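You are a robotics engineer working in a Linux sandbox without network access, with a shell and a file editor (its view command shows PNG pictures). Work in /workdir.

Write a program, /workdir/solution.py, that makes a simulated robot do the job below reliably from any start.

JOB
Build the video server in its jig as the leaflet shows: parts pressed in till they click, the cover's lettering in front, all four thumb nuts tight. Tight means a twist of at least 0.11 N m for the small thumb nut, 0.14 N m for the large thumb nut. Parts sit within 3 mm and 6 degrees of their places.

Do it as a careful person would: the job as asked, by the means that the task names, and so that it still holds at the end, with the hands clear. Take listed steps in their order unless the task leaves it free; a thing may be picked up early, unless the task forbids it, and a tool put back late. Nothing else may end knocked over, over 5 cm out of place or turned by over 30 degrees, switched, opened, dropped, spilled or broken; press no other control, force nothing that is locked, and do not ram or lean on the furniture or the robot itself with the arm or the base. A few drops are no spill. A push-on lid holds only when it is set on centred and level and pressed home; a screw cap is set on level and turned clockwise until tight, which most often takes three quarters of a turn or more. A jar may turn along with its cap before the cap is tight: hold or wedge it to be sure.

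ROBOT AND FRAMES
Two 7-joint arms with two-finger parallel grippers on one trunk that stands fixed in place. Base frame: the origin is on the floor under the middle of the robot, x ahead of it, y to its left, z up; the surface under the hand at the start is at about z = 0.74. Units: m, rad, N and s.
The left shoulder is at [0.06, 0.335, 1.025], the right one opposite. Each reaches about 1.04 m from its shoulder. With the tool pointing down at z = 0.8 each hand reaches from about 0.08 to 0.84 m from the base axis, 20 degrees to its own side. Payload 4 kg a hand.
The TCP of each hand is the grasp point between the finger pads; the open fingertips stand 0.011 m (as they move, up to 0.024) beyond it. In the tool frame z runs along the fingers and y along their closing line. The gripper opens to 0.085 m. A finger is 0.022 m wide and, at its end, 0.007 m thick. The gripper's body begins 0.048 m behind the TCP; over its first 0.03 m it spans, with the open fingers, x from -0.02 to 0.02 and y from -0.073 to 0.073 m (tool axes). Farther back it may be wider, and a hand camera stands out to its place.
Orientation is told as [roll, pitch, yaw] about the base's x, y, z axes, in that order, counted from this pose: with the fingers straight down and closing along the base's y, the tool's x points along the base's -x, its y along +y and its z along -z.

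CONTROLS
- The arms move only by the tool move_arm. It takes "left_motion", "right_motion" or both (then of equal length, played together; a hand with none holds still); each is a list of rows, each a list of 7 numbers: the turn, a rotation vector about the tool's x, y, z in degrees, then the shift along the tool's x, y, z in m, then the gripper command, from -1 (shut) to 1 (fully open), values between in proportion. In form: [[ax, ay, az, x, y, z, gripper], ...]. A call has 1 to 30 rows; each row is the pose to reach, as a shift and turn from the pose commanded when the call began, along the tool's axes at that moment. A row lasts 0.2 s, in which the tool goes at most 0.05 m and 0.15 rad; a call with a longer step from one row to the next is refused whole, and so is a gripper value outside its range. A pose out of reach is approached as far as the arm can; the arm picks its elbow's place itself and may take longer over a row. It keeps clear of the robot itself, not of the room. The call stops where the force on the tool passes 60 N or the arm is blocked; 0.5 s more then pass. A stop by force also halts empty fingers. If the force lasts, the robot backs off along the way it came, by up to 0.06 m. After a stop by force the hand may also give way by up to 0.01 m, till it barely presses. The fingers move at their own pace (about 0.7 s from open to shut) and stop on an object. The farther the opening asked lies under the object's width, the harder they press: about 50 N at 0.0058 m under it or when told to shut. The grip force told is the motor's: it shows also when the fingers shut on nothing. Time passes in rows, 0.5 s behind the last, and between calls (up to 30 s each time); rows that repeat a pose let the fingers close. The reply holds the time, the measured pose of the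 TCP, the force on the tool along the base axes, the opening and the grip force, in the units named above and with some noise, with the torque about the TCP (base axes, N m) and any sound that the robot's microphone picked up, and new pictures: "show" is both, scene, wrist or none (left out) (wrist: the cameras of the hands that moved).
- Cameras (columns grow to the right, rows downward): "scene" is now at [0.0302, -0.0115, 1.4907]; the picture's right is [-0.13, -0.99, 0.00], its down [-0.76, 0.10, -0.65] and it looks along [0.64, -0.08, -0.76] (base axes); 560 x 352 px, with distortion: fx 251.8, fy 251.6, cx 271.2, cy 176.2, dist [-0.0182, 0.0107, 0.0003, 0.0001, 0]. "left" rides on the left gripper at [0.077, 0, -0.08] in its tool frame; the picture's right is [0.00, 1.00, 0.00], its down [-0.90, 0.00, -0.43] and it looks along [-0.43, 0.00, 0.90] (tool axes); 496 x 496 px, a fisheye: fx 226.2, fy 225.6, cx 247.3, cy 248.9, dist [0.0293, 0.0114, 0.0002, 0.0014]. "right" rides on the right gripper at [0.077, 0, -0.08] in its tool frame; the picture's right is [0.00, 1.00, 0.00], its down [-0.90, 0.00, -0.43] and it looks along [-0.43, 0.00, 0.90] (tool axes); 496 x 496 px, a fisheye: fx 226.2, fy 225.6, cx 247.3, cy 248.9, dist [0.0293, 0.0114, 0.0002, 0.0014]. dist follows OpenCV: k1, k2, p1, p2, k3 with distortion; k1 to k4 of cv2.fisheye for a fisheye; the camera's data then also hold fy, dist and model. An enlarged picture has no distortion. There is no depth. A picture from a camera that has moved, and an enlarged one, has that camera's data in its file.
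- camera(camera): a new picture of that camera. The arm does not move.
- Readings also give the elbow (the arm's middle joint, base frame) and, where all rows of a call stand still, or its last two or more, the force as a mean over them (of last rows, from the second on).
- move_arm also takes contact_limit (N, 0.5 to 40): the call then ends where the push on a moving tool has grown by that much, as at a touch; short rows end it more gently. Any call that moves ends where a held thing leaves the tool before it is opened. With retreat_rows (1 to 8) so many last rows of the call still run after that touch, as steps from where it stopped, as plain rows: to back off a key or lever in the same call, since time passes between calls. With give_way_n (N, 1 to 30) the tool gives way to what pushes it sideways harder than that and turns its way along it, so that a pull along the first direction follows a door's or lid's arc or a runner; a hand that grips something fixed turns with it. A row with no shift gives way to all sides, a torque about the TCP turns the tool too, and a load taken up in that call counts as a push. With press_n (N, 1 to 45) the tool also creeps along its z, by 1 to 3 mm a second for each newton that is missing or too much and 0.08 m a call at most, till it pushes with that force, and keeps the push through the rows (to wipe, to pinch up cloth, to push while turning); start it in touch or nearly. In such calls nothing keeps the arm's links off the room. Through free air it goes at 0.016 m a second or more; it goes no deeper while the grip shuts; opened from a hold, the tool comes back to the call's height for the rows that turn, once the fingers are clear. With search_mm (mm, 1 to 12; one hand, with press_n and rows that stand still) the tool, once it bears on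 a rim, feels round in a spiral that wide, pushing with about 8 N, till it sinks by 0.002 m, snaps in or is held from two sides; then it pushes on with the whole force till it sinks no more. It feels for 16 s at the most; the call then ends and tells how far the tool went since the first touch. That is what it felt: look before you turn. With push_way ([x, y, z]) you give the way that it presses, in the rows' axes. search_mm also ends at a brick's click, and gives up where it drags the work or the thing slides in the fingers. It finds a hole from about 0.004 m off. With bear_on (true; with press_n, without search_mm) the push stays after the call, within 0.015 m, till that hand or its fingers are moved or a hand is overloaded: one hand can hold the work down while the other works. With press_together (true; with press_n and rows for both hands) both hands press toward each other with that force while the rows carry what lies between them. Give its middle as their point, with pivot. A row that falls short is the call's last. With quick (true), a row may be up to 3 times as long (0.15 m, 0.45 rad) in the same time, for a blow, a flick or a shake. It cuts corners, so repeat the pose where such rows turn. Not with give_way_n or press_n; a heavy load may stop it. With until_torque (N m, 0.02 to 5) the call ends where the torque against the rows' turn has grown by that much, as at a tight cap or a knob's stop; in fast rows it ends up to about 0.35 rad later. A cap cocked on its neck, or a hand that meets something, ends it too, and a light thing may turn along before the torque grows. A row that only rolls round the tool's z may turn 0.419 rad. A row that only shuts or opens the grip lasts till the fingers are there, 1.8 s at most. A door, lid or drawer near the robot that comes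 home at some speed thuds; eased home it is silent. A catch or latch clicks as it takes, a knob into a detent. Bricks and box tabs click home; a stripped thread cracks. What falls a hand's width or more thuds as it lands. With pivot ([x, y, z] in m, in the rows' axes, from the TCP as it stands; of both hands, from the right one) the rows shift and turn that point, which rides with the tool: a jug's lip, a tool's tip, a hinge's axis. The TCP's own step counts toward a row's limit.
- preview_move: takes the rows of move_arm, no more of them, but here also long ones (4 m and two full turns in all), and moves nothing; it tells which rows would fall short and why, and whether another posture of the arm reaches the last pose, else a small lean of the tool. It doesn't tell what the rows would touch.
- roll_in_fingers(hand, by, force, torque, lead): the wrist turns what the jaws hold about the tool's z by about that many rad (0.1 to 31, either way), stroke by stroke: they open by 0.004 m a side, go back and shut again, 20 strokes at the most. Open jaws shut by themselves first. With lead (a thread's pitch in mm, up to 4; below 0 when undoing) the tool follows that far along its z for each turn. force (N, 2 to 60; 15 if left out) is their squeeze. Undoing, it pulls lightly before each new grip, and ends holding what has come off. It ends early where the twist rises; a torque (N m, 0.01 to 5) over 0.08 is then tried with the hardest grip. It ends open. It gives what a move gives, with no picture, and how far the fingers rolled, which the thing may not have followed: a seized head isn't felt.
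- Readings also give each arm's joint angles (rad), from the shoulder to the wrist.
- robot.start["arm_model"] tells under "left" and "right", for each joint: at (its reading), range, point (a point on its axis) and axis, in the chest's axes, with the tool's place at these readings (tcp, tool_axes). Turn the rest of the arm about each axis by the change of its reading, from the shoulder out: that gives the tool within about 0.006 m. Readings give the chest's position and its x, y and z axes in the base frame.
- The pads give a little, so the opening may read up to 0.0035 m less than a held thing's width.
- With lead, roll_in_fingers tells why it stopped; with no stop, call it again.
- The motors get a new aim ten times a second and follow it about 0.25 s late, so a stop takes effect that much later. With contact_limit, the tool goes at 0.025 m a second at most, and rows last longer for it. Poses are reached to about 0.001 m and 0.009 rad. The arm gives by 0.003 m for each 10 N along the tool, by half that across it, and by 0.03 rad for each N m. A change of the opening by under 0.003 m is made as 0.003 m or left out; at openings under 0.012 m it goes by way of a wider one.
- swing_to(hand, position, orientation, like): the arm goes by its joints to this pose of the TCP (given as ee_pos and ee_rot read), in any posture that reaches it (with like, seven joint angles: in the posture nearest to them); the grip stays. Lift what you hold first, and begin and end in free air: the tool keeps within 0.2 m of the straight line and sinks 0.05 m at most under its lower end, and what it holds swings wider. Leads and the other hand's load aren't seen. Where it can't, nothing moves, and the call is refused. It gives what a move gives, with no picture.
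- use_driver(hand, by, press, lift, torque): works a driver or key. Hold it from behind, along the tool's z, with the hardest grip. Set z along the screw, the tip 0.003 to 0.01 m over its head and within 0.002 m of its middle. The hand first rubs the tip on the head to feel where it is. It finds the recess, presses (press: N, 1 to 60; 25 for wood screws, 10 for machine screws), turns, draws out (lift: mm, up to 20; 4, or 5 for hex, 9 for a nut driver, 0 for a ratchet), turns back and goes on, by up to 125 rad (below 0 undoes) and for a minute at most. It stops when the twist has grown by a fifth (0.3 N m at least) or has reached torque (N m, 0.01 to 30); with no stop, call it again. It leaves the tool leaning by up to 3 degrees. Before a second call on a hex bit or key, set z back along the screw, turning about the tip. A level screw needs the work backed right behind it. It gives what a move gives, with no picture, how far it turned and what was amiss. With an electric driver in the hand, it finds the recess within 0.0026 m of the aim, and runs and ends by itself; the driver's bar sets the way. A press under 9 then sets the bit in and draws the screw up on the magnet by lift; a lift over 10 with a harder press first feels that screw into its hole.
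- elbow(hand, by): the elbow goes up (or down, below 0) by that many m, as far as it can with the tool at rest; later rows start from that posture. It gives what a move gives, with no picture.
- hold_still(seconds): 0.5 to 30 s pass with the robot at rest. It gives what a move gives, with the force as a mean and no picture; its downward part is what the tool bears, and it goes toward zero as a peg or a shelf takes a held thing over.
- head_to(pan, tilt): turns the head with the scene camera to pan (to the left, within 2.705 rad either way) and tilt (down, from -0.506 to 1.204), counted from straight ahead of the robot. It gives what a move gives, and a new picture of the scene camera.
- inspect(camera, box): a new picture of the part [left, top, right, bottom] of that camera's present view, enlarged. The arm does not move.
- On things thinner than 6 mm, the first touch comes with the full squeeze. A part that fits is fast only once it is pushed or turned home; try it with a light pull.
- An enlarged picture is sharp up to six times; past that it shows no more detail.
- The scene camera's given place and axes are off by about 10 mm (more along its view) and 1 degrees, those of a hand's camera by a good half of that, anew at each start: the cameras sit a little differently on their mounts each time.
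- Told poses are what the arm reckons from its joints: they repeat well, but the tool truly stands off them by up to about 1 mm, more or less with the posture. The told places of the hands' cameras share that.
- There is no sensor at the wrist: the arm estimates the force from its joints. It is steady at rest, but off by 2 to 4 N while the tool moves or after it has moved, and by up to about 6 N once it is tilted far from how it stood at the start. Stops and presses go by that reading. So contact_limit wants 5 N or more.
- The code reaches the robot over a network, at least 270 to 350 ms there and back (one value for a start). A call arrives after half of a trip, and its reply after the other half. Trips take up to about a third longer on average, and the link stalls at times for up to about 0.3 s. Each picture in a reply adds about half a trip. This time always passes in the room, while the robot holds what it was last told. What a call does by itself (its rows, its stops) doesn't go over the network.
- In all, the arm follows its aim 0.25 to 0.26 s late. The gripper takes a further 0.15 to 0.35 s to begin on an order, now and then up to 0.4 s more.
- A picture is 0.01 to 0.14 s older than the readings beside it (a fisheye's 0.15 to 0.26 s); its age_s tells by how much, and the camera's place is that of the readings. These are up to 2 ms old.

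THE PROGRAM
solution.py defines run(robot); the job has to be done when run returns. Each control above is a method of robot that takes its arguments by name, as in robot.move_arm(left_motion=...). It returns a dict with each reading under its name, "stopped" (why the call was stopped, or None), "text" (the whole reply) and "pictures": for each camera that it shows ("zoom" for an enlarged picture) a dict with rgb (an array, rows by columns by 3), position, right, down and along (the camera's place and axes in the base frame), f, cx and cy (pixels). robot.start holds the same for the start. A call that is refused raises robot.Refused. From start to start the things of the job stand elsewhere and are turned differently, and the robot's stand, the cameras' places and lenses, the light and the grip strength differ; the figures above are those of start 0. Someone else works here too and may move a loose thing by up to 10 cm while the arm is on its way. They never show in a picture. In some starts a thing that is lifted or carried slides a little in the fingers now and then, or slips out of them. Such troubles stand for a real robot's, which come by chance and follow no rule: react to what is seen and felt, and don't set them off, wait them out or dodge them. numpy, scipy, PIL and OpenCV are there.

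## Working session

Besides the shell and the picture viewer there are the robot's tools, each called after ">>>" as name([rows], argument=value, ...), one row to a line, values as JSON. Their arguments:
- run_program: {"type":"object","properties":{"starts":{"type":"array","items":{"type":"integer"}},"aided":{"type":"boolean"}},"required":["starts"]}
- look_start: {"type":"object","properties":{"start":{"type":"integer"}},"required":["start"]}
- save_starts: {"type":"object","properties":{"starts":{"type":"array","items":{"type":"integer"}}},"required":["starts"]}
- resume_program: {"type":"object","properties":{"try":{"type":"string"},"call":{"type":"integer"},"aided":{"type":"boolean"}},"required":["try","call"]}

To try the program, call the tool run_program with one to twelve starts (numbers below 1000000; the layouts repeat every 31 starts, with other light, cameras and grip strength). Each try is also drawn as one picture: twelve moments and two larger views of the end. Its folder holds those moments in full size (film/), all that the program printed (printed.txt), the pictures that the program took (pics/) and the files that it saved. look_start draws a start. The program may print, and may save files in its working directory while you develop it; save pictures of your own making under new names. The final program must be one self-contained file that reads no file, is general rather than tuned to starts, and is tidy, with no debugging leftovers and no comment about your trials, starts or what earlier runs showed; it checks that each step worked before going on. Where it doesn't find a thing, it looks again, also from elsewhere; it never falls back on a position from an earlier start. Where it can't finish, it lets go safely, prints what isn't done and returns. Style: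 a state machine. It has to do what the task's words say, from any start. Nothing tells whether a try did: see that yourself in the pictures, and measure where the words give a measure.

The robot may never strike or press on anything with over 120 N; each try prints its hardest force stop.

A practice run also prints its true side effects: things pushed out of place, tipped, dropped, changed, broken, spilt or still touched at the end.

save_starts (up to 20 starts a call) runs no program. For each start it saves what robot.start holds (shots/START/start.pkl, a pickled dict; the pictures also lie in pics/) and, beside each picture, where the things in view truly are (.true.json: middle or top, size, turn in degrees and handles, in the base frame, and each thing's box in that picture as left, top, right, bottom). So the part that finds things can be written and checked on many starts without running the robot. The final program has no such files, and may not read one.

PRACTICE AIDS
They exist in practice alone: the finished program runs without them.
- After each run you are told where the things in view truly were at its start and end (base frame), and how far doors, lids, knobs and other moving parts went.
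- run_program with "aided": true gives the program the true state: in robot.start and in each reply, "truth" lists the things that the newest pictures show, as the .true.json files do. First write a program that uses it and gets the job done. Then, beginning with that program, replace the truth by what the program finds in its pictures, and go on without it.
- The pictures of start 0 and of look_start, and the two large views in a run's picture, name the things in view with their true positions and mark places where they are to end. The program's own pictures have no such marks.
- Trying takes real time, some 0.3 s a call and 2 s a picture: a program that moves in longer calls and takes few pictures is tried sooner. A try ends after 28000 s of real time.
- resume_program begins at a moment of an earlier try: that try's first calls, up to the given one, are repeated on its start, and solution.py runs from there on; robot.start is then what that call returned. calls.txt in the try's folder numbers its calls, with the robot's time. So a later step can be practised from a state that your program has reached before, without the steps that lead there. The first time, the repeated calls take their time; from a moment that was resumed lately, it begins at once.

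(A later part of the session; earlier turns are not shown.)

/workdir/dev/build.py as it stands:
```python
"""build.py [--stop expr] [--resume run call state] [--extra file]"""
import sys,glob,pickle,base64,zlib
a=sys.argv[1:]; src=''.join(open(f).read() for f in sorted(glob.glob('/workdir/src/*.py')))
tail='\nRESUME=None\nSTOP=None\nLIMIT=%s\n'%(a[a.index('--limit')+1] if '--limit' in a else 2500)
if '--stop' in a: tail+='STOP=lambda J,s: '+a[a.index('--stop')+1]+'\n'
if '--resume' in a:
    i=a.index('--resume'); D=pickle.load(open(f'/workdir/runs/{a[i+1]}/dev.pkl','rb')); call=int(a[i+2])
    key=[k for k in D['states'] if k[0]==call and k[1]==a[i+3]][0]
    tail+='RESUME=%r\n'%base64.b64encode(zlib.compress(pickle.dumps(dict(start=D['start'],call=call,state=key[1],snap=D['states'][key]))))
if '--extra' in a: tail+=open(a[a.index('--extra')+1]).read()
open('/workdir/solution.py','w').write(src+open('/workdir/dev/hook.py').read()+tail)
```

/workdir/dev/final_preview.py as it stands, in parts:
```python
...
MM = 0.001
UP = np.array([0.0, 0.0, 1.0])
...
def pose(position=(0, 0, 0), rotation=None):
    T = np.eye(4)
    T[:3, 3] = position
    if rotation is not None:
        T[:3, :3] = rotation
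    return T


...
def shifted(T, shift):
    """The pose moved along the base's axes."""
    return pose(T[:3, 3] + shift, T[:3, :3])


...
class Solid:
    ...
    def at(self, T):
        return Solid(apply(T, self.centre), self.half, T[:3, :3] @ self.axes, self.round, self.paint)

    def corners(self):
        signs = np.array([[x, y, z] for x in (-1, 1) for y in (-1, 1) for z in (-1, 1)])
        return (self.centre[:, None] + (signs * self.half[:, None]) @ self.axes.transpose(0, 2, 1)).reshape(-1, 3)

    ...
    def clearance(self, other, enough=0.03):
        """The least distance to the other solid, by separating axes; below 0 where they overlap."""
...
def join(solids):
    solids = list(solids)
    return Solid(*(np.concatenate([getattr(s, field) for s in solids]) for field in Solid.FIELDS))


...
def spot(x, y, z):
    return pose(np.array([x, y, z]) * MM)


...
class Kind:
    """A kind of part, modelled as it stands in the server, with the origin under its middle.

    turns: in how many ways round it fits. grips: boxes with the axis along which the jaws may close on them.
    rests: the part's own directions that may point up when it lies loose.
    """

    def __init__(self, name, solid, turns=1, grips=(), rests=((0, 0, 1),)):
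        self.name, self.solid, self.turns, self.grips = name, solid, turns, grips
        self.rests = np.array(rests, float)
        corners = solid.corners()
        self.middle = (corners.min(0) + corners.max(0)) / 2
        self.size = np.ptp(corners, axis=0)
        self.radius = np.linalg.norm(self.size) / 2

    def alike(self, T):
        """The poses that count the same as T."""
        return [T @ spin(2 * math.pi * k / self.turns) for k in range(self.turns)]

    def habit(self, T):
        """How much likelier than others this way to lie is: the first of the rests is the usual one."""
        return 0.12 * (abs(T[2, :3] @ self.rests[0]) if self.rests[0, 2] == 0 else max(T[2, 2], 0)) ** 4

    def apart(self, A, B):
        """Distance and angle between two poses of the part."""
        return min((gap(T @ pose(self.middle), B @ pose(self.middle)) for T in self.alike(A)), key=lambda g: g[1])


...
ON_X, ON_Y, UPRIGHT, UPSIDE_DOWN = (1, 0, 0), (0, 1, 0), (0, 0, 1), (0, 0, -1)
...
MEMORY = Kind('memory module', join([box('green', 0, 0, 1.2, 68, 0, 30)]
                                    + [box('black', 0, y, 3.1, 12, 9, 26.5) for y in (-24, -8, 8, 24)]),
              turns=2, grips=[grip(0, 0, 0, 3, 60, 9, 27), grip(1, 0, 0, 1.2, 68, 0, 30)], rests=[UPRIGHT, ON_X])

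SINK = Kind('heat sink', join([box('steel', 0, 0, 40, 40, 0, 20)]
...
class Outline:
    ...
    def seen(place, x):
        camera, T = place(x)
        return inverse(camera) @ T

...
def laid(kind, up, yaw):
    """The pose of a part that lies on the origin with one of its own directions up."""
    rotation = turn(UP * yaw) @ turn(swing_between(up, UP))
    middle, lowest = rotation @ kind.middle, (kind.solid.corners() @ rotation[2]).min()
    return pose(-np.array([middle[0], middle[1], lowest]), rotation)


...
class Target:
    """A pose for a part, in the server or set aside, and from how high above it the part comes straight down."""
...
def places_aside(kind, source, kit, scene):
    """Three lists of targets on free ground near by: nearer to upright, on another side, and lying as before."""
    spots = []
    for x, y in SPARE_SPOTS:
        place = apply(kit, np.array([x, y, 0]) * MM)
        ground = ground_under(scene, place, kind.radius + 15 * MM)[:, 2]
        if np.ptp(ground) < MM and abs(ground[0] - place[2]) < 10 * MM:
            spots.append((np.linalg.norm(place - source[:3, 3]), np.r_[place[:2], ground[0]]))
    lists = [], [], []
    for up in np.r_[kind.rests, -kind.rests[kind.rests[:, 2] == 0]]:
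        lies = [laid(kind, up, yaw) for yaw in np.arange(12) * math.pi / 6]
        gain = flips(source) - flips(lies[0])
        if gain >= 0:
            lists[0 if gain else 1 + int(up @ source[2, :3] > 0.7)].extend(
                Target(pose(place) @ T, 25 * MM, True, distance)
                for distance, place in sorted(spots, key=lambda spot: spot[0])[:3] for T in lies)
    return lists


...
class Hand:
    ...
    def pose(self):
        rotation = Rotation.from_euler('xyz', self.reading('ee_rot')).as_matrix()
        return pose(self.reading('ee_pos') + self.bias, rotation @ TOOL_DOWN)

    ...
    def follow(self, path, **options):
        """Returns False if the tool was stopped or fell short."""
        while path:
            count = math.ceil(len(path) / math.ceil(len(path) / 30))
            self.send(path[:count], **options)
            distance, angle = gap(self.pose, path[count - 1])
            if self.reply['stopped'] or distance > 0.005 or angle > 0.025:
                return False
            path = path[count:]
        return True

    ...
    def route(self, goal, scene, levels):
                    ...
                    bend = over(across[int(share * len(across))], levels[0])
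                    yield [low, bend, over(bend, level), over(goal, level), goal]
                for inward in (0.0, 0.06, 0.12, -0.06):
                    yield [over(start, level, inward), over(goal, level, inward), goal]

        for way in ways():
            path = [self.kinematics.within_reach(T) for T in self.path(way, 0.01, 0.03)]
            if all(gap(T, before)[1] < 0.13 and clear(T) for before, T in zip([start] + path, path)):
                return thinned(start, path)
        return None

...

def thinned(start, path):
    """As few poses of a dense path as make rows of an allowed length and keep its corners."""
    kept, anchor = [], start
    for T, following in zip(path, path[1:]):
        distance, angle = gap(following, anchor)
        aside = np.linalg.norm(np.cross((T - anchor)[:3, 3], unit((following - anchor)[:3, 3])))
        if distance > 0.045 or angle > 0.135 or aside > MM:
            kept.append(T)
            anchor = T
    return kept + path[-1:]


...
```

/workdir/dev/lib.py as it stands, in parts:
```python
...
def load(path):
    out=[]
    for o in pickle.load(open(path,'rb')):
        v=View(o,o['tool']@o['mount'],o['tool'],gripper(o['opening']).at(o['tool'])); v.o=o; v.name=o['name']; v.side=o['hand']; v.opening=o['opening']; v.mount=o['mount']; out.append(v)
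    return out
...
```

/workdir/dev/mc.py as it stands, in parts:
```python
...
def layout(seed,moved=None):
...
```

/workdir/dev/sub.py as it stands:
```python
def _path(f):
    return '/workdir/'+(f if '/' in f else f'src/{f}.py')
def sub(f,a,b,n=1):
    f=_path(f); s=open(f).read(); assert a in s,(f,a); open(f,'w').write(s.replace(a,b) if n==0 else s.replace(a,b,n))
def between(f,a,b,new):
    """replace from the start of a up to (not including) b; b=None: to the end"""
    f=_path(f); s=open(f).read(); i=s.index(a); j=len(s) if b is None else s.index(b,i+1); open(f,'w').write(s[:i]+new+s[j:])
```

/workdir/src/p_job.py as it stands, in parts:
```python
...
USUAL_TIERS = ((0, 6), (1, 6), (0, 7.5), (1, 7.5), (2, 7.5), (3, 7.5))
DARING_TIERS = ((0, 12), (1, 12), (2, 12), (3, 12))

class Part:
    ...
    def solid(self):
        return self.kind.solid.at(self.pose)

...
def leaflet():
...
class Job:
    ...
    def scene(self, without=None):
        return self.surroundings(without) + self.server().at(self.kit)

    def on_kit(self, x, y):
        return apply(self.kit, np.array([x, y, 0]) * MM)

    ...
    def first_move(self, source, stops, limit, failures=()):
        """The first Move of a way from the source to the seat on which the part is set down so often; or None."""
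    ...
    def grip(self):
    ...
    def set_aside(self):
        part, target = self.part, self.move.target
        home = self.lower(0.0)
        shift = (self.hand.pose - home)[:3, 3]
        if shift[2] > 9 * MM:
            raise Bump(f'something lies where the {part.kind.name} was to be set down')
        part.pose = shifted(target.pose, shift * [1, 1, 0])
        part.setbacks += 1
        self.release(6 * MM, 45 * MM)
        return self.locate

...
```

```bash
cd /workdir && cat > dev/moved.py <<'EOF'
"""moved.py RUN...: which things moved while they were not the current part"""
exec(open('/workdir/dev/lib.py').read())
for name in sys.argv[1:]:
    D=pickle.load(open(f'/workdir/runs/{name}/dev.pkl','rb')); last={}; names=[p.kind.name for p in leaflet()]; touched=set(); out=[]
    for o in D['views']:
        cur=o['snap']['part']; cur=None if cur is None else names[cur]
        if o['state'] in('align',): touched.add(cur)
        for k,l in o['truth'].items():
            if k not in names or k in touched: continue
            for t in l:
                c=np.array(t['centre']); seen=last.setdefault(k,[])
                if seen and min(np.linalg.norm(c-s) for s,_ in seen)>0.008 and len(seen)>=names.count(k):
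                    s,cs=min(seen,key=lambda s:np.linalg.norm(c-s[0])); out.append(f"{k} {np.round((c-s)*1000)} calls {cs}-{o['call']} {o['state']} cur={cur}")
                    seen.append((c,o['call']))
                else:
                    i=[j for j,(s,_) in enumerate(seen) if np.linalg.norm(c-s)<=0.008]
                    if i: seen[i[0]]=(c,o['call'])
                    else: seen.append((c,o['call']))
    print(name,'; '.join(out))
EOF
python dev/moved.py $(ls runs | grep -E '^04[01]|^03[789]') | cut -c1-330
```

```text
037_start11 
037_start12 
037_start15 
037_start9 
038_start11 
038_start3 
038_start5 
038_start6 
039_start13 small disk [  0.  25. -11.] calls 501-507 align cur=cooling fan; small disk [  0.  25. -15.] calls 501-507 align cur=cooling fan; small disk [ -1.   3. -11.] calls 750-757 recover cur=disk cage
039_start14 server cover [40. -1.  0.] calls 267-286 align cur=network card
039_start16 
039_start17 
039_start18 power block [ 63. -23.   0.] calls 214-217 grip cur=power block
039_start7 small thumb nut [-61.  45.   0.] calls 99-102 grip cur=small thumb nut; large thumb nut [-224.   -8.   -8.] calls 613-622 recover cur=large thumb nut; large thumb nut [57. 24.  0.] calls 650-659 recover cur=large thumb nut
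040_start0 power block [57. 22. -2.] calls 235-239 grip cur=power block
040_start13 small thumb nut [-12.  84.   0.] calls 113-116 grip cur=small thumb nut
040_start14 
040_start16 
040_start2 large thumb nut [-5.  8.  0.] calls 378-385 recover cur=small thumb nut; large thumb nut [ 8. -1.  0.] calls 378-440 recover cur=small thumb nut
040_start8 heat sink [-9. 13.  0.] calls 374-383 recover cur=heat sink
041_start63 
041_start64 main board [-109.  -25.    9.] calls 102-111 recover cur=main board; main board [ 13. -36.  -2.] calls 160-167 recover cur=main board; network card [-26.  13.  15.] calls 361-372 recover cur=network card
041_start65 heat sink [-62.  14.   0.] calls 387-390 grip cur=heat sink
041_start66 main board [-34. -18.   0.] calls 96-105 recover cur=main board
041_start67 network card [-40.  38.   0.] calls 113-118 locate cur=small thumb nut
041_start69 
041_start71 server cover [-26. -58.   0.] calls 323-326 grip cur=memory module
041_start72 network card [-12. -17.   0.] calls 262-272 recover cur=network card
041_start73 
041_start74 
041_start77 main board [-147.  -21.    9.] calls 88-97 recover cur=main board; network card [ -9. -73.   4.] calls 316-327 recover cur=network card; disk cage [-55.  -7.   0.] calls 511-515 locate cur=heat sink
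041_start81 
```

```bash
cd /workdir && export OMP_NUM_THREADS=1 OPENBLAS_NUM_THREADS=1 && cp -r src dev/src_041 && cat > dev/p.py <<'EOF'
exec(open('/workdir/dev/sub.py').read())
sub('d_parts','''    rests: the part's own directions that may point up when it lies loose.
''','''    rests: the part's own directions that may point up when it lies loose.
    holder: for a part too thin to stand upright by itself, the place on the kit board where it can.
''')
sub('d_parts',"""rests=((0, 0, 1),)):
        self.name, self.solid, self.turns, self.grips = name, solid, turns, grips
""","""rests=((0, 0, 1),), holder=None):
        self.name, self.solid, self.turns, self.grips, self.holder = name, solid, turns, grips, holder
""")
sub('d_parts',"grip(1, 0, 0, 1.2, 68, 0, 30)], rests=[UPRIGHT, ON_X])","grip(1, 0, 0, 1.2, 68, 0, 30)],\n              rests=[UPRIGHT, ON_X], holder=spot(55, 180, 0))")
sub('l_plan',"""        if gain >= 0:
            lists[0 if gain else 1 + int(up @ source[2, :3] > 0.7)].extend(
                Target(pose(place) @ T, 25 * MM, True, distance)
                for distance, place in sorted(spots, key=lambda spot: spot[0])[:3] for T in lies)
""","""        places = [(distance, pose(place) @ T) for distance, place in sorted(spots, key=lambda spot: spot[0])[:3]
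                  for T in lies]
        if kind.holder is not None and up[2] == 1:
            places = [(0.0, T) for T in kind.alike(kit @ kind.holder)
                      if kind.solid.at(shifted(T, MM * UP)).clearance(scene) > 0]
        if gain >= 0:
            lists[0 if gain else 1 + int(up @ source[2, :3] > 0.7)].extend(
                Target(T, 25 * MM, True, distance) for distance, T in places)
""")
sub('p_job',"DARING_TIERS = ((0, 12), (1, 12), (2, 12), (3, 12))","DARING_TIERS = ((0, 12), (1, 12), (2, 12), (0, 15), (1, 15), (3, 12))")
sub('p_job',"        if shift[2] > 9 * MM:","        if shift[2] > 7 * MM:")
# slow descents
sub('m_hand',"                return thinned(start, path)","                return thinned(start, path, max(levels))")
sub('m_hand','''def thinned(start, path):
    """As few poses of a dense path as make rows of an allowed length and keep its corners."""''','''def thinned(start, path, ceiling):
    """As few poses of a dense path as make rows of an allowed length and keep its corners.

    Under the ceiling the tool sinks slowly, so that it is stopped in time if something has been moved into its way."""''')
sub('m_hand',"        if distance > 0.045 or angle > 0.135 or aside > MM:","        sinking = following[2, 3] < min(ceiling, anchor[2, 3] - 0.011)\n        if distance > 0.045 or angle > 0.135 or aside > MM or sinking:")
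sub('m_hand',"distance > 0.005 or angle > 0.025","distance > 0.007 or angle > 0.025")
EOF
python dev/p.py && cat > dev/mcmem.py <<'EOF'
import sys
argv=sys.argv; sys.argv=sys.argv[:1]
exec(open('/workdir/dev/mc.py').read())
def one(seed):
    J,sh=layout(seed); rng=np.random.default_rng(seed)
    for p in J.parts:
        if p.kind is MEMORY: break
        p.seated=True; p.pose=J.kit@p.seat
    J.part=p; scene=J.scene(p)
    while True:
        place=J.on_kit(rng.uniform(-70,70),rng.uniform(125,240))
        T=pose(place)@laid(MEMORY,np.array([1.,0,0]),rng.uniform(0,6.28))
        if MEMORY.solid.at(shifted(T,0.5*MM*UP)).clearance(scene)>0: break
    p.pose=T; out=[]; t0=time.process_time()
    for step in range(5):
        m=None
        for stops,limit in USUAL_TIERS+DARING_TIERS:
            m=J.first_move(p.pose,stops,limit)
            if m: break
        if not m: out.append('NONE'); break
        tl=[round(float(np.degrees(np.arccos(-(U@m.pick)[2,2].clip(-1,1))))) for U in (p.pose,m.target.pose)]
        out.append(f'({stops},{limit}) {m.hand.name[0]} w{m.width*1000:.0f} c{m.cost:.1f} {tl} '+('seat' if not m.target.aside else 'holder' if m.target.pose[2,2]>0.9 else 'flat'))
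        if not m.target.aside: break
        p.pose=m.target.pose
    return f'{seed} '+' | '.join(out)+f' t {time.process_time()-t0:.0f}'
with mp.Pool(2) as P:
    for r in P.imap_unordered(one,range(int(argv[1]))): print(r,flush=True)
EOF
timeout 550 python dev/mcmem.py 14
```

```text
1 (1,12) l w68 c7.8 [60, 30] holder | (0,6) l w3 c2.7 [4, 4] seat t 64
2 (1,12) r w68 c8.6 [30, 60] holder | (0,6) l w3 c2.7 [4, 4] seat t 61
0 (2,12) l w68 c6.4 [0, 0] flat | (1,12) r w68 c7.7 [60, 30] holder | (0,6) l w3 c2.7 [4, 4] seat t 131
4 (1,12) r w68 c8.7 [37, 52] holder | (0,6) l w3 c2.7 [4, 4] seat t 70
3 (1,12) r w68 c8.3 [30, 60] holder | (0,6) l w3 c2.7 [4, 4] seat t 117
5 (1,12) r w68 c8.0 [52, 37] holder | (0,6) l w3 c2.7 [4, 4] seat t 67
7 (1,12) l w68 c7.8 [60, 30] holder | (0,6) l w3 c2.7 [4, 4] seat t 48
6 (2,12) r w68 c5.6 [0, 0] flat | (1,12) r w68 c8.2 [30, 60] holder | (0,6) l w3 c2.7 [4, 4] seat t 109
8 (1,12) r w68 c8.2 [38, 52] holder | (0,6) l w3 c2.7 [4, 4] seat t 56
9 (1,12) l w68 c7.9 [60, 30] holder | (0,6) l w3 c2.7 [4, 4] seat t 63
10 (1,12) l w68 c7.8 [60, 30] holder | (0,6) l w3 c2.7 [4, 4] seat t 67
11 (1,12) l w68 c7.8 [52, 37] holder | (0,6) l w3 c2.7 [4, 4] seat t 67
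12 (1,12) l w68 c7.8 [60, 30] holder | (0,6) l w3 c2.7 [4, 4] seat t 58
```

```bash
cd /workdir && grep "== .* memory" runs/041_start71/log.txt | sed -n 1,14p | tr '\n' ';'; echo; grep "== .* memory" runs/041_start63/log.txt | tr '\n' ';'; python dev/build.py --resume 041_start71 390 plan --stop "J.part.kind is SINK" --limit 4000
```

```text
[317 861s] == locate memory module;[323 871s] == judge memory module;[323 871s] == plan memory module;[323 871s] == grip memory module;[327 888s] == recover memory module;[333 899s] == locate memory module;[333 899s] == survey memory module;[364 954s] == choose memory module;[364 954s] == locate memory module;[370 994s] == judge memory module;[370 994s] == plan memory module;[370 994s] == grip memory module;[377 1023s] == align memory module;[380 1026s] == set_aside memory module;
[314 894s] == locate memory module;[320 904s] == judge memory module;[320 904s] == plan memory module;[320 904s] == grip memory module;[326 924s] == align memory module;[329 928s] == insert memory module;[339 960s] == check memory module;[341 962s] == secure memory module;[341 962s] == choose memory module;
```

>>> resume_program(try="041_start71", call=390, aided=true)

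```text
start 71: the program ran to its end; ended at 2167 s after 372 calls; force stops 0; side effects: none; picture: runs/042_start71/film.png
truly, at the start (base frame, m): main board middle [0.73, -0.04, 0.766], turned -90.0 degrees; server cover middle [0.74, 0.165, 0.804], turned -90.0 degrees; small thumb nut middle [0.58, 0.08, 0.753], turned -90.0 degrees; small thumb nut middle [0.6, 0.145, 0.753], turned 59.0 degrees; heat sink middle [0.742, -0.137, 0.76], turned 99.0 degrees; memory module middle [0.635, 0.11, 0.763], turned -90.0 degrees; network card middle [0.619, 0.227, 0.753], turned 39.0 degrees; power block middle [0.565, 0.193, 0.758], turned -54.0 degrees; cooling fan middle [0.644, -0.446, 0.752], turned -25.0 degrees; disk cage middle [0.73, -0.25, 0.763], turned -90.0 degrees; small disk middle [0.735, -0.33, 0.783], turned -90.0 degrees; small disk middle [0.735, -0.39, 0.783], turned -90.0 degrees; large thumb nut middle [0.612, -0.222, 0.754], turned 24.0 degrees; large thumb nut middle [0.6, -0.275, 0.754], turned -90.0 degrees; server chassis middle [0.58, -0.07, 0.797], turned -90.0 degrees; server kit board middle [0.655, -0.07, 0.749], turned -90.0 degrees
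truly, at the end (base frame, m): main board middle [0.579, -0.035, 0.766], turned -90.0 degrees; server cover middle [0.714, 0.107, 0.804], turned -91.0 degrees; small thumb nut middle [0.548, 0.001, 0.765], turned -124.0 degrees; small thumb nut middle [0.612, -0.075, 0.765], turned 32.0 degrees; heat sink middle [0.742, -0.137, 0.76], turned 99.0 degrees; memory module middle [0.549, 0.129, 0.749], turned -30.0 degrees; network card middle [0.571, -0.078, 0.78], turned 90.0 degrees; power block middle [0.587, 0.006, 0.773], turned 90.0 degrees; cooling fan middle [0.644, -0.447, 0.751], turned -24.0 degrees; disk cage middle [0.73, -0.25, 0.763], turned -90.0 degrees; small disk middle [0.735, -0.33, 0.783], turned -90.0 degrees; small disk middle [0.735, -0.39, 0.783], turned -90.0 degrees; large thumb nut middle [0.612, -0.222, 0.754], turned 24.0 degrees; large thumb nut middle [0.6, -0.275, 0.754], turned -90.0 degrees
Trouble: something lies where the memory module was to be set down
Trouble: something lies where the memory module was to be set down
Trouble: something lies where the memory module was to be set down
Trouble: something lies where the memory module was to be set down
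Trouble: something lies where the memory module was to be set down
Trouble: something lies where the memory module was to be set down
Not done: memory module, heat sink, cooling fan, disk cage, small disk, small disk, server cover, large thumb nut, large thumb nut
seated 5 calls 762 pics 88 cpu 496
```

```bash
cd /workdir && W=200 N=45 dev/lr 042_start71 390 600 'plan|TROUBLE|memory|short|down|pressed|search|CONTACT' | sed 's/# recognise/R/; s/memory module/mem/; s/tool \[.*w /w /'
```

```text
[391 0s] # plan mem left w 68.0 aside [-37.6  187.07   1.51] tilts [15, 15]
[394 1082s] # pregrasp mem 0.67 [-0.04  0.1  -0.06 -0.03 -0.09 -0.6 ] err [-0.81  1.17 -0.28] tilt 90/90
[396 1087s] # gripped mem 0.068 0.068 43.5
[400 1092s] # in hand mem 0.61 [ 0.29  0.06  0.02 -0.17  0.57  0.19] err [-0.49  0.96 -0.66] tilt 90/90
[402 1097s]     move_arm {'contact_limit': 7} stopped in row 8 (left hand): CONTACT 
[402 1097s] # down mem [ 0.55 -0.14 -0.48 -0.1   0.19 -0.01] F [0.3 0.7 0.7] w 0.068
[410 1114s] R mem 1.04/0.76 1.04/0.76 0.84/0.65 err [-0.71  0.59 -0.43] tilt 89/90
[410 1114s] # plan mem left w 68.0 aside [ 55. 180.   0.] tilts [52, 38]
[413 1151s] # pregrasp mem 0.65 [-0.19 -0.07 -0.15  0.15 -0.04 -0.17] err [-0.86  0.5  -0.54] tilt 89/90
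[415 1156s] # gripped mem 0.068 0.068 43.3
[419 1163s] # in hand mem 0.68 [-0.23 -0.1  -0.12  0.09 -0.12 -0.16] err [ 0.19  1.38 -0.45] tilt 0/1
[421 1167s]     move_arm {'contact_limit': 7} stopped in row 5 (left hand): CONTACT 
[422 1168s]     move_arm {'contact_limit': 7} stopped in row 3 (left hand): CONTACT 
[422 1168s] # down mem [-0.06 -0.63  9.44  0.19 -0.6  -0.07] F [-2.7 -0.1  0.1] w 0.068
[422 1168s] !! TROUBLE something lies where the mem was to be set down
[426 1178s] # in hand mem 0.67 [ 0.08  0.02 -0.01  0.07 -0.11 -0.08] err [-0.93  1.01 -1.19] tilt 89/91
[428 1182s]     move_arm {'contact_limit': 7} stopped in row 8 (left hand): CONTACT 
[428 1182s] # down mem [-0.69 -0.54  0.16 -0.04  0.23 -0.27] F [0.2 1.7 0.9] w 0.068
[468 1302s] R mem 0.98/0.67 0.98/0.67 0.98/0.67 err [-0.49  0.81 -0.12] tilt 89/90
[468 1302s] # plan mem left w 68.0 aside [ 55. 180.   0.] tilts [37, 53]
[472 1342s] # pregrasp mem 0.87 [-0.2   0.02  0.05 -0.49  0.36 -0.05] err [-0.68  0.82 -0.24] tilt 90/90
[474 1347s] # gripped mem 0.068 0.068 43.9
[478 1354s] # in hand mem 0.72 [ 0.37  0.1   0.18 -0.07  1.5  -0.09] err [-0.88  1.26 -0.24] tilt 1/0
[482 1360s]     move_arm {'contact_limit': 7} stopped in row 5 (left hand): CONTACT 
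[483 1361s]     move_arm {'contact_limit': 7} stopped in row 3 (left hand): CONTACT 
[483 1361s] # down mem [-0.25 -0.41 10.31  0.15  0.13  0.16] F [-1.   0.7  0.5] w 0.068
[483 1361s] !! TROUBLE something lies where the mem was to be set down
[487 1371s] # in hand mem 0.75 [-0.14 -0.04 -0.15 -0.   -0.51 -0.04] err [-0.83  1.23 -0.42] tilt 90/92
[489 1375s]     move_arm {'contact_limit': 7} stopped in row 8 (left hand): CONTACT 
[489 1375s] # down mem [ 0.24  0.6   0.34  0.02 -0.01  0.11] F [0.5 1.3 1.7] w 0.068
[537 1520s] R mem 0.98/0.66 0.96/0.64 0.96/0.64 err [-0.81  1.17 -0.06] tilt 90/90
[537 1520s] # plan mem left w 68.0 aside [ 55. 180.   0.] tilts [52, 38]
[540 1557s] # pregrasp mem 0.64 [ 0.08 -0.02 -0.17  0.15 -0.01 -0.11] err [-0.7   1.13 -0.2 ] tilt 89/90
[542 1561s] # gripped mem 0.068 0.068 43.5
[546 1568s] # in hand mem 0.69 [-0.06 -0.16  0.04  0.08  0.06 -0.13] err [ 0.41  1.19 -0.51] tilt 0/1
[548 1572s]     move_arm {'contact_limit': 7} stopped in row 4 (left hand): CONTACT 
[549 1573s]     move_arm {'contact_limit': 7} stopped in row 4 (left hand): CONTACT 
[549 1573s] # down mem [ 0.17 -0.49  9.8  -0.11 -0.19 -0.04] F [-0.6 -0.3 -0.4] w 0.068
[549 1573s] !! TROUBLE something lies where the mem was to be set down
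[553 1583s] # in hand mem 0.68 [-0.07  0.07  0.08 -0.02 -0.18  0.  ] err [-0.99  0.53 -0.98] tilt 89/91
[556 1588s]     move_arm {'contact_limit': 7} stopped in row 8 (left hand): CONTACT 
[556 1588s] # down mem [ 0.62  0.25 -0.23  0.07  0.27 -0.22] F [1.5 1.9 1.2] w 0.068
[596 1708s] R mem 0.98/0.67 0.97/0.67 0.97/0.67 err [-0.32  0.27 -0.42] tilt 89/90
[596 1708s] # plan mem left w 68.0 aside [ 55. 180.   0.] tilts [44, 45]
[600 1727s] # pregrasp mem 0.87 [-0.53 -0.63  0.35 -0.41  0.53  0.13] err [-0.88 -0.34 -0.23] tilt 90/90
```

```bash
cd /workdir && export OMP_NUM_THREADS=1 OPENBLAS_NUM_THREADS=1 && cat > dev/x.py <<'EOF'

MEMORY.holder=spot(0,0,-20)
EOF
sed 's/^def one(seed)/MEMORY.holder=spot(0,0,-20)\ndef one(seed)/' dev/mcmem.py > dev/mcmem2.py; timeout 400 python dev/mcmem2.py 6; python dev/build.py --resume 041_start71 390 plan --stop "J.part.kind is SINK" --limit 1700 --extra dev/x.py
```

```text
0 NONE t 64
1 NONE t 85
2 NONE t 95
4 NONE t 112
3 NONE t 210
5 NONE t 103
```

>>> resume_program(try="041_start71", call=390, aided=true)

```text
start 71: the program ran to its end; ended at 1722 s after 154 calls; force stops 0; side effects: none; picture: runs/043_start71/film.png
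truly, at the start (base frame, m): main board middle [0.73, -0.04, 0.766], turned -90.0 degrees; server cover middle [0.74, 0.165, 0.804], turned -90.0 degrees; small thumb nut middle [0.58, 0.08, 0.753], turned -90.0 degrees; small thumb nut middle [0.6, 0.145, 0.753], turned 59.0 degrees; heat sink middle [0.742, -0.137, 0.76], turned 99.0 degrees; memory module middle [0.635, 0.11, 0.763], turned -90.0 degrees; network card middle [0.619, 0.227, 0.753], turned 39.0 degrees; power block middle [0.565, 0.193, 0.758], turned -54.0 degrees; cooling fan middle [0.644, -0.446, 0.752], turned -25.0 degrees; disk cage middle [0.73, -0.25, 0.763], turned -90.0 degrees; small disk middle [0.735, -0.33, 0.783], turned -90.0 degrees; small disk middle [0.735, -0.39, 0.783], turned -90.0 degrees; large thumb nut middle [0.612, -0.222, 0.754], turned 24.0 degrees; large thumb nut middle [0.6, -0.275, 0.754], turned -90.0 degrees; server chassis middle [0.58, -0.07, 0.797], turned -90.0 degrees; server kit board middle [0.655, -0.07, 0.749], turned -90.0 degrees
truly, at the end (base frame, m): main board middle [0.579, -0.035, 0.766], turned -90.0 degrees; server cover middle [0.714, 0.107, 0.804], turned -91.0 degrees; small thumb nut middle [0.548, 0.001, 0.765], turned -124.0 degrees; small thumb nut middle [0.612, -0.075, 0.765], turned 32.0 degrees; heat sink middle [0.742, -0.137, 0.76], turned 99.0 degrees; memory module middle [0.564, 0.13, 0.749], turned -90.0 degrees; network card middle [0.571, -0.078, 0.78], turned 90.0 degrees; power block middle [0.587, 0.006, 0.773], turned 90.0 degrees; cooling fan middle [0.644, -0.446, 0.751], turned -25.0 degrees; disk cage middle [0.73, -0.25, 0.763], turned -90.0 degrees; small disk middle [0.735, -0.33, 0.783], turned -90.0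 degrees; small disk middle [0.735, -0.39, 0.783], turned -90.0 degrees; large thumb nut middle [0.612, -0.222, 0.754], turned 24.0 degrees; large thumb nut middle [0.6, -0.275, 0.754], turned -90.0 degrees
Trouble: there is no way to hold the memory module
Trouble: there is no way to hold the memory module
Trouble: there is no way to hold the memory module
Trouble: there is no way to hold the memory module
Trouble: there is no way to hold the memory module
Trouble: there is no way to hold the memory module
Trouble: there is no way to hold the memory module
Trouble: there is no way to hold the memory module
Trouble: there is no way to hold the memory module
*k); o=mmdeg(offset(self.pose,poses[-1]))
    ~~~~~^^^^^^^^^^^^^^^^^^^
  File "solution.py", line 1250, in send
    self.call(self.robot.move_arm, **{self.name + '_motion': np.round(rows, 6).tolist()}, **options)
    ~~~~~~~~~^^^^^^^^^^^^^^^^^^^^^^^^^^^^^^^^^^^^^^^^^^^^^^^^^^^^^^^^^^^^^^^^^^^^^^^^^^^^^^^^^^^^^^^
  File "solution.py", line 1255, in call
    self.reply = control(**arguments)
                 ~~~~~~~^^^^^^^^^^^^^
  File "solution.py", line 2130, in call
    if Dev.t>LIMIT: raise SystemError('time limit')
                    ^^^^^^^^^^^^^^^^^^^^^^^^^^^^^^^
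SystemError: time limit

seated 5 calls 544 pics 44 cpu 654
```

```bash
cd /workdir; ls; ls dev src; wc -l src/*.py; diff -r src dev/src_041 | head -200
```

```text
dev
pics
runs
shots
solution.py
src
start0
tab.py
v
dev:
D19l.npy
D19r.npy
D19r2.npy
b0.pkl
b1.pkl
b1.txt
b1_quick.pkl
base.py
bench.py
bench2.py
build.py
c1.py
cal10.pkl
cal19r.npy
d1.py
d2.py
d3.py
d4.py
drops.py
e1.py
e2.py
e3.py
e4.py
endtruth.py
final.py
final_preview.py
found10.pkl
g1.py
g2.py
g3.py
g4.py
g5.py
gt10.pkl
hook.py
lg
lib.py
lr
mc.py
mcmem.py
mcmem2.py
mkbench.py
mont.py
moved.py
nuts.py
p.py
replan.py
src_022
src_027
src_028
src_030
src_031
src_037
src_039
src_041
sub.py
survey.py
t.py
t2.py
t3.py
tones.pkl
x.py
x1.py
x2.py

src:
a_geom.py
b_solid.py
c_cam.py
d_parts.py
e_fit.py
f_find.py
k_kin.py
l_plan.py
m_hand.py
n_setup.py
p_job.py
    95 src/a_geom.py
   129 src/b_solid.py
    35 src/c_cam.py
   162 src/d_parts.py
   133 src/e_fit.py
   368 src/f_find.py
    76 src/k_kin.py
   196 src/l_plan.py
   237 src/m_hand.py
    63 src/n_setup.py
   585 src/p_job.py
  2079 total
diff -r src/d_parts.py dev/src_041/d_parts.py
18d17
<     holder: for a part too thin to stand upright by itself, the place on the kit board where it can.
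21,22c20,21
<     def __init__(self, name, solid, turns=1, grips=(), rests=((0, 0, 1),), holder=None):
<         self.name, self.solid, self.turns, self.grips, self.holder = name, solid, turns, grips, holder
---
>     def __init__(self, name, solid, turns=1, grips=(), rests=((0, 0, 1),)):
>         self.name, self.solid, self.turns, self.grips = name, solid, turns, grips
94,95c93
<               turns=2, grips=[grip(0, 0, 0, 3, 60, 9, 27), grip(1, 0, 0, 1.2, 68, 0, 30)],
<               rests=[UPRIGHT, ON_X], holder=spot(55, 180, 0))
---
>               turns=2, grips=[grip(0, 0, 0, 3, 60, 9, 27), grip(1, 0, 0, 1.2, 68, 0, 30)], rests=[UPRIGHT, ON_X])
diff -r src/l_plan.py dev/src_041/l_plan.py
102,106d101
<         places = [(distance, pose(place) @ T) for distance, place in sorted(spots, key=lambda spot: spot[0])[:3]
<                   for T in lies]
<         if kind.holder is not None and up[2] == 1:
<             places = [(0.0, T) for T in kind.alike(kit @ kind.holder)
<                       if kind.solid.at(shifted(T, MM * UP)).clearance(scene) > 0]
109c104,105
<                 Target(T, 25 * MM, True, distance) for distance, T in places)
---
>                 Target(pose(place) @ T, 25 * MM, True, distance)
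>                 for distance, place in sorted(spots, key=lambda spot: spot[0])[:3] for T in lies)
diff -r src/m_hand.py dev/src_041/m_hand.py
87c87
<             if self.reply['stopped'] or distance > 0.007 or angle > 0.025:
---
>             if self.reply['stopped'] or distance > 0.005 or angle > 0.025:
136c136
<                 return thinned(start, path, max(levels))
---
>                 return thinned(start, path)
225,228c225,226
< def thinned(start, path, ceiling):
<     """As few poses of a dense path as make rows of an allowed length and keep its corners.
< 
<     Under the ceiling the tool sinks slowly, so that it is stopped in time if something has been moved into its way."""
---
> def thinned(start, path):
>     """As few poses of a dense path as make rows of an allowed length and keep its corners."""
233,234c231
<         sinking = following[2, 3] < min(ceiling, anchor[2, 3] - 0.011)
<         if distance > 0.045 or angle > 0.135 or aside > MM or sinking:
---
>         if distance > 0.045 or angle > 0.135 or aside > MM:
diff -r src/p_job.py dev/src_041/p_job.py
16c16
< DARING_TIERS = ((0, 12), (1, 12), (2, 12), (0, 15), (1, 15), (3, 12))
---
> DARING_TIERS = ((0, 12), (1, 12), (2, 12), (3, 12))
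444c444
<         if shift[2] > 7 * MM:
---
>         if shift[2] > 9 * MM:
```

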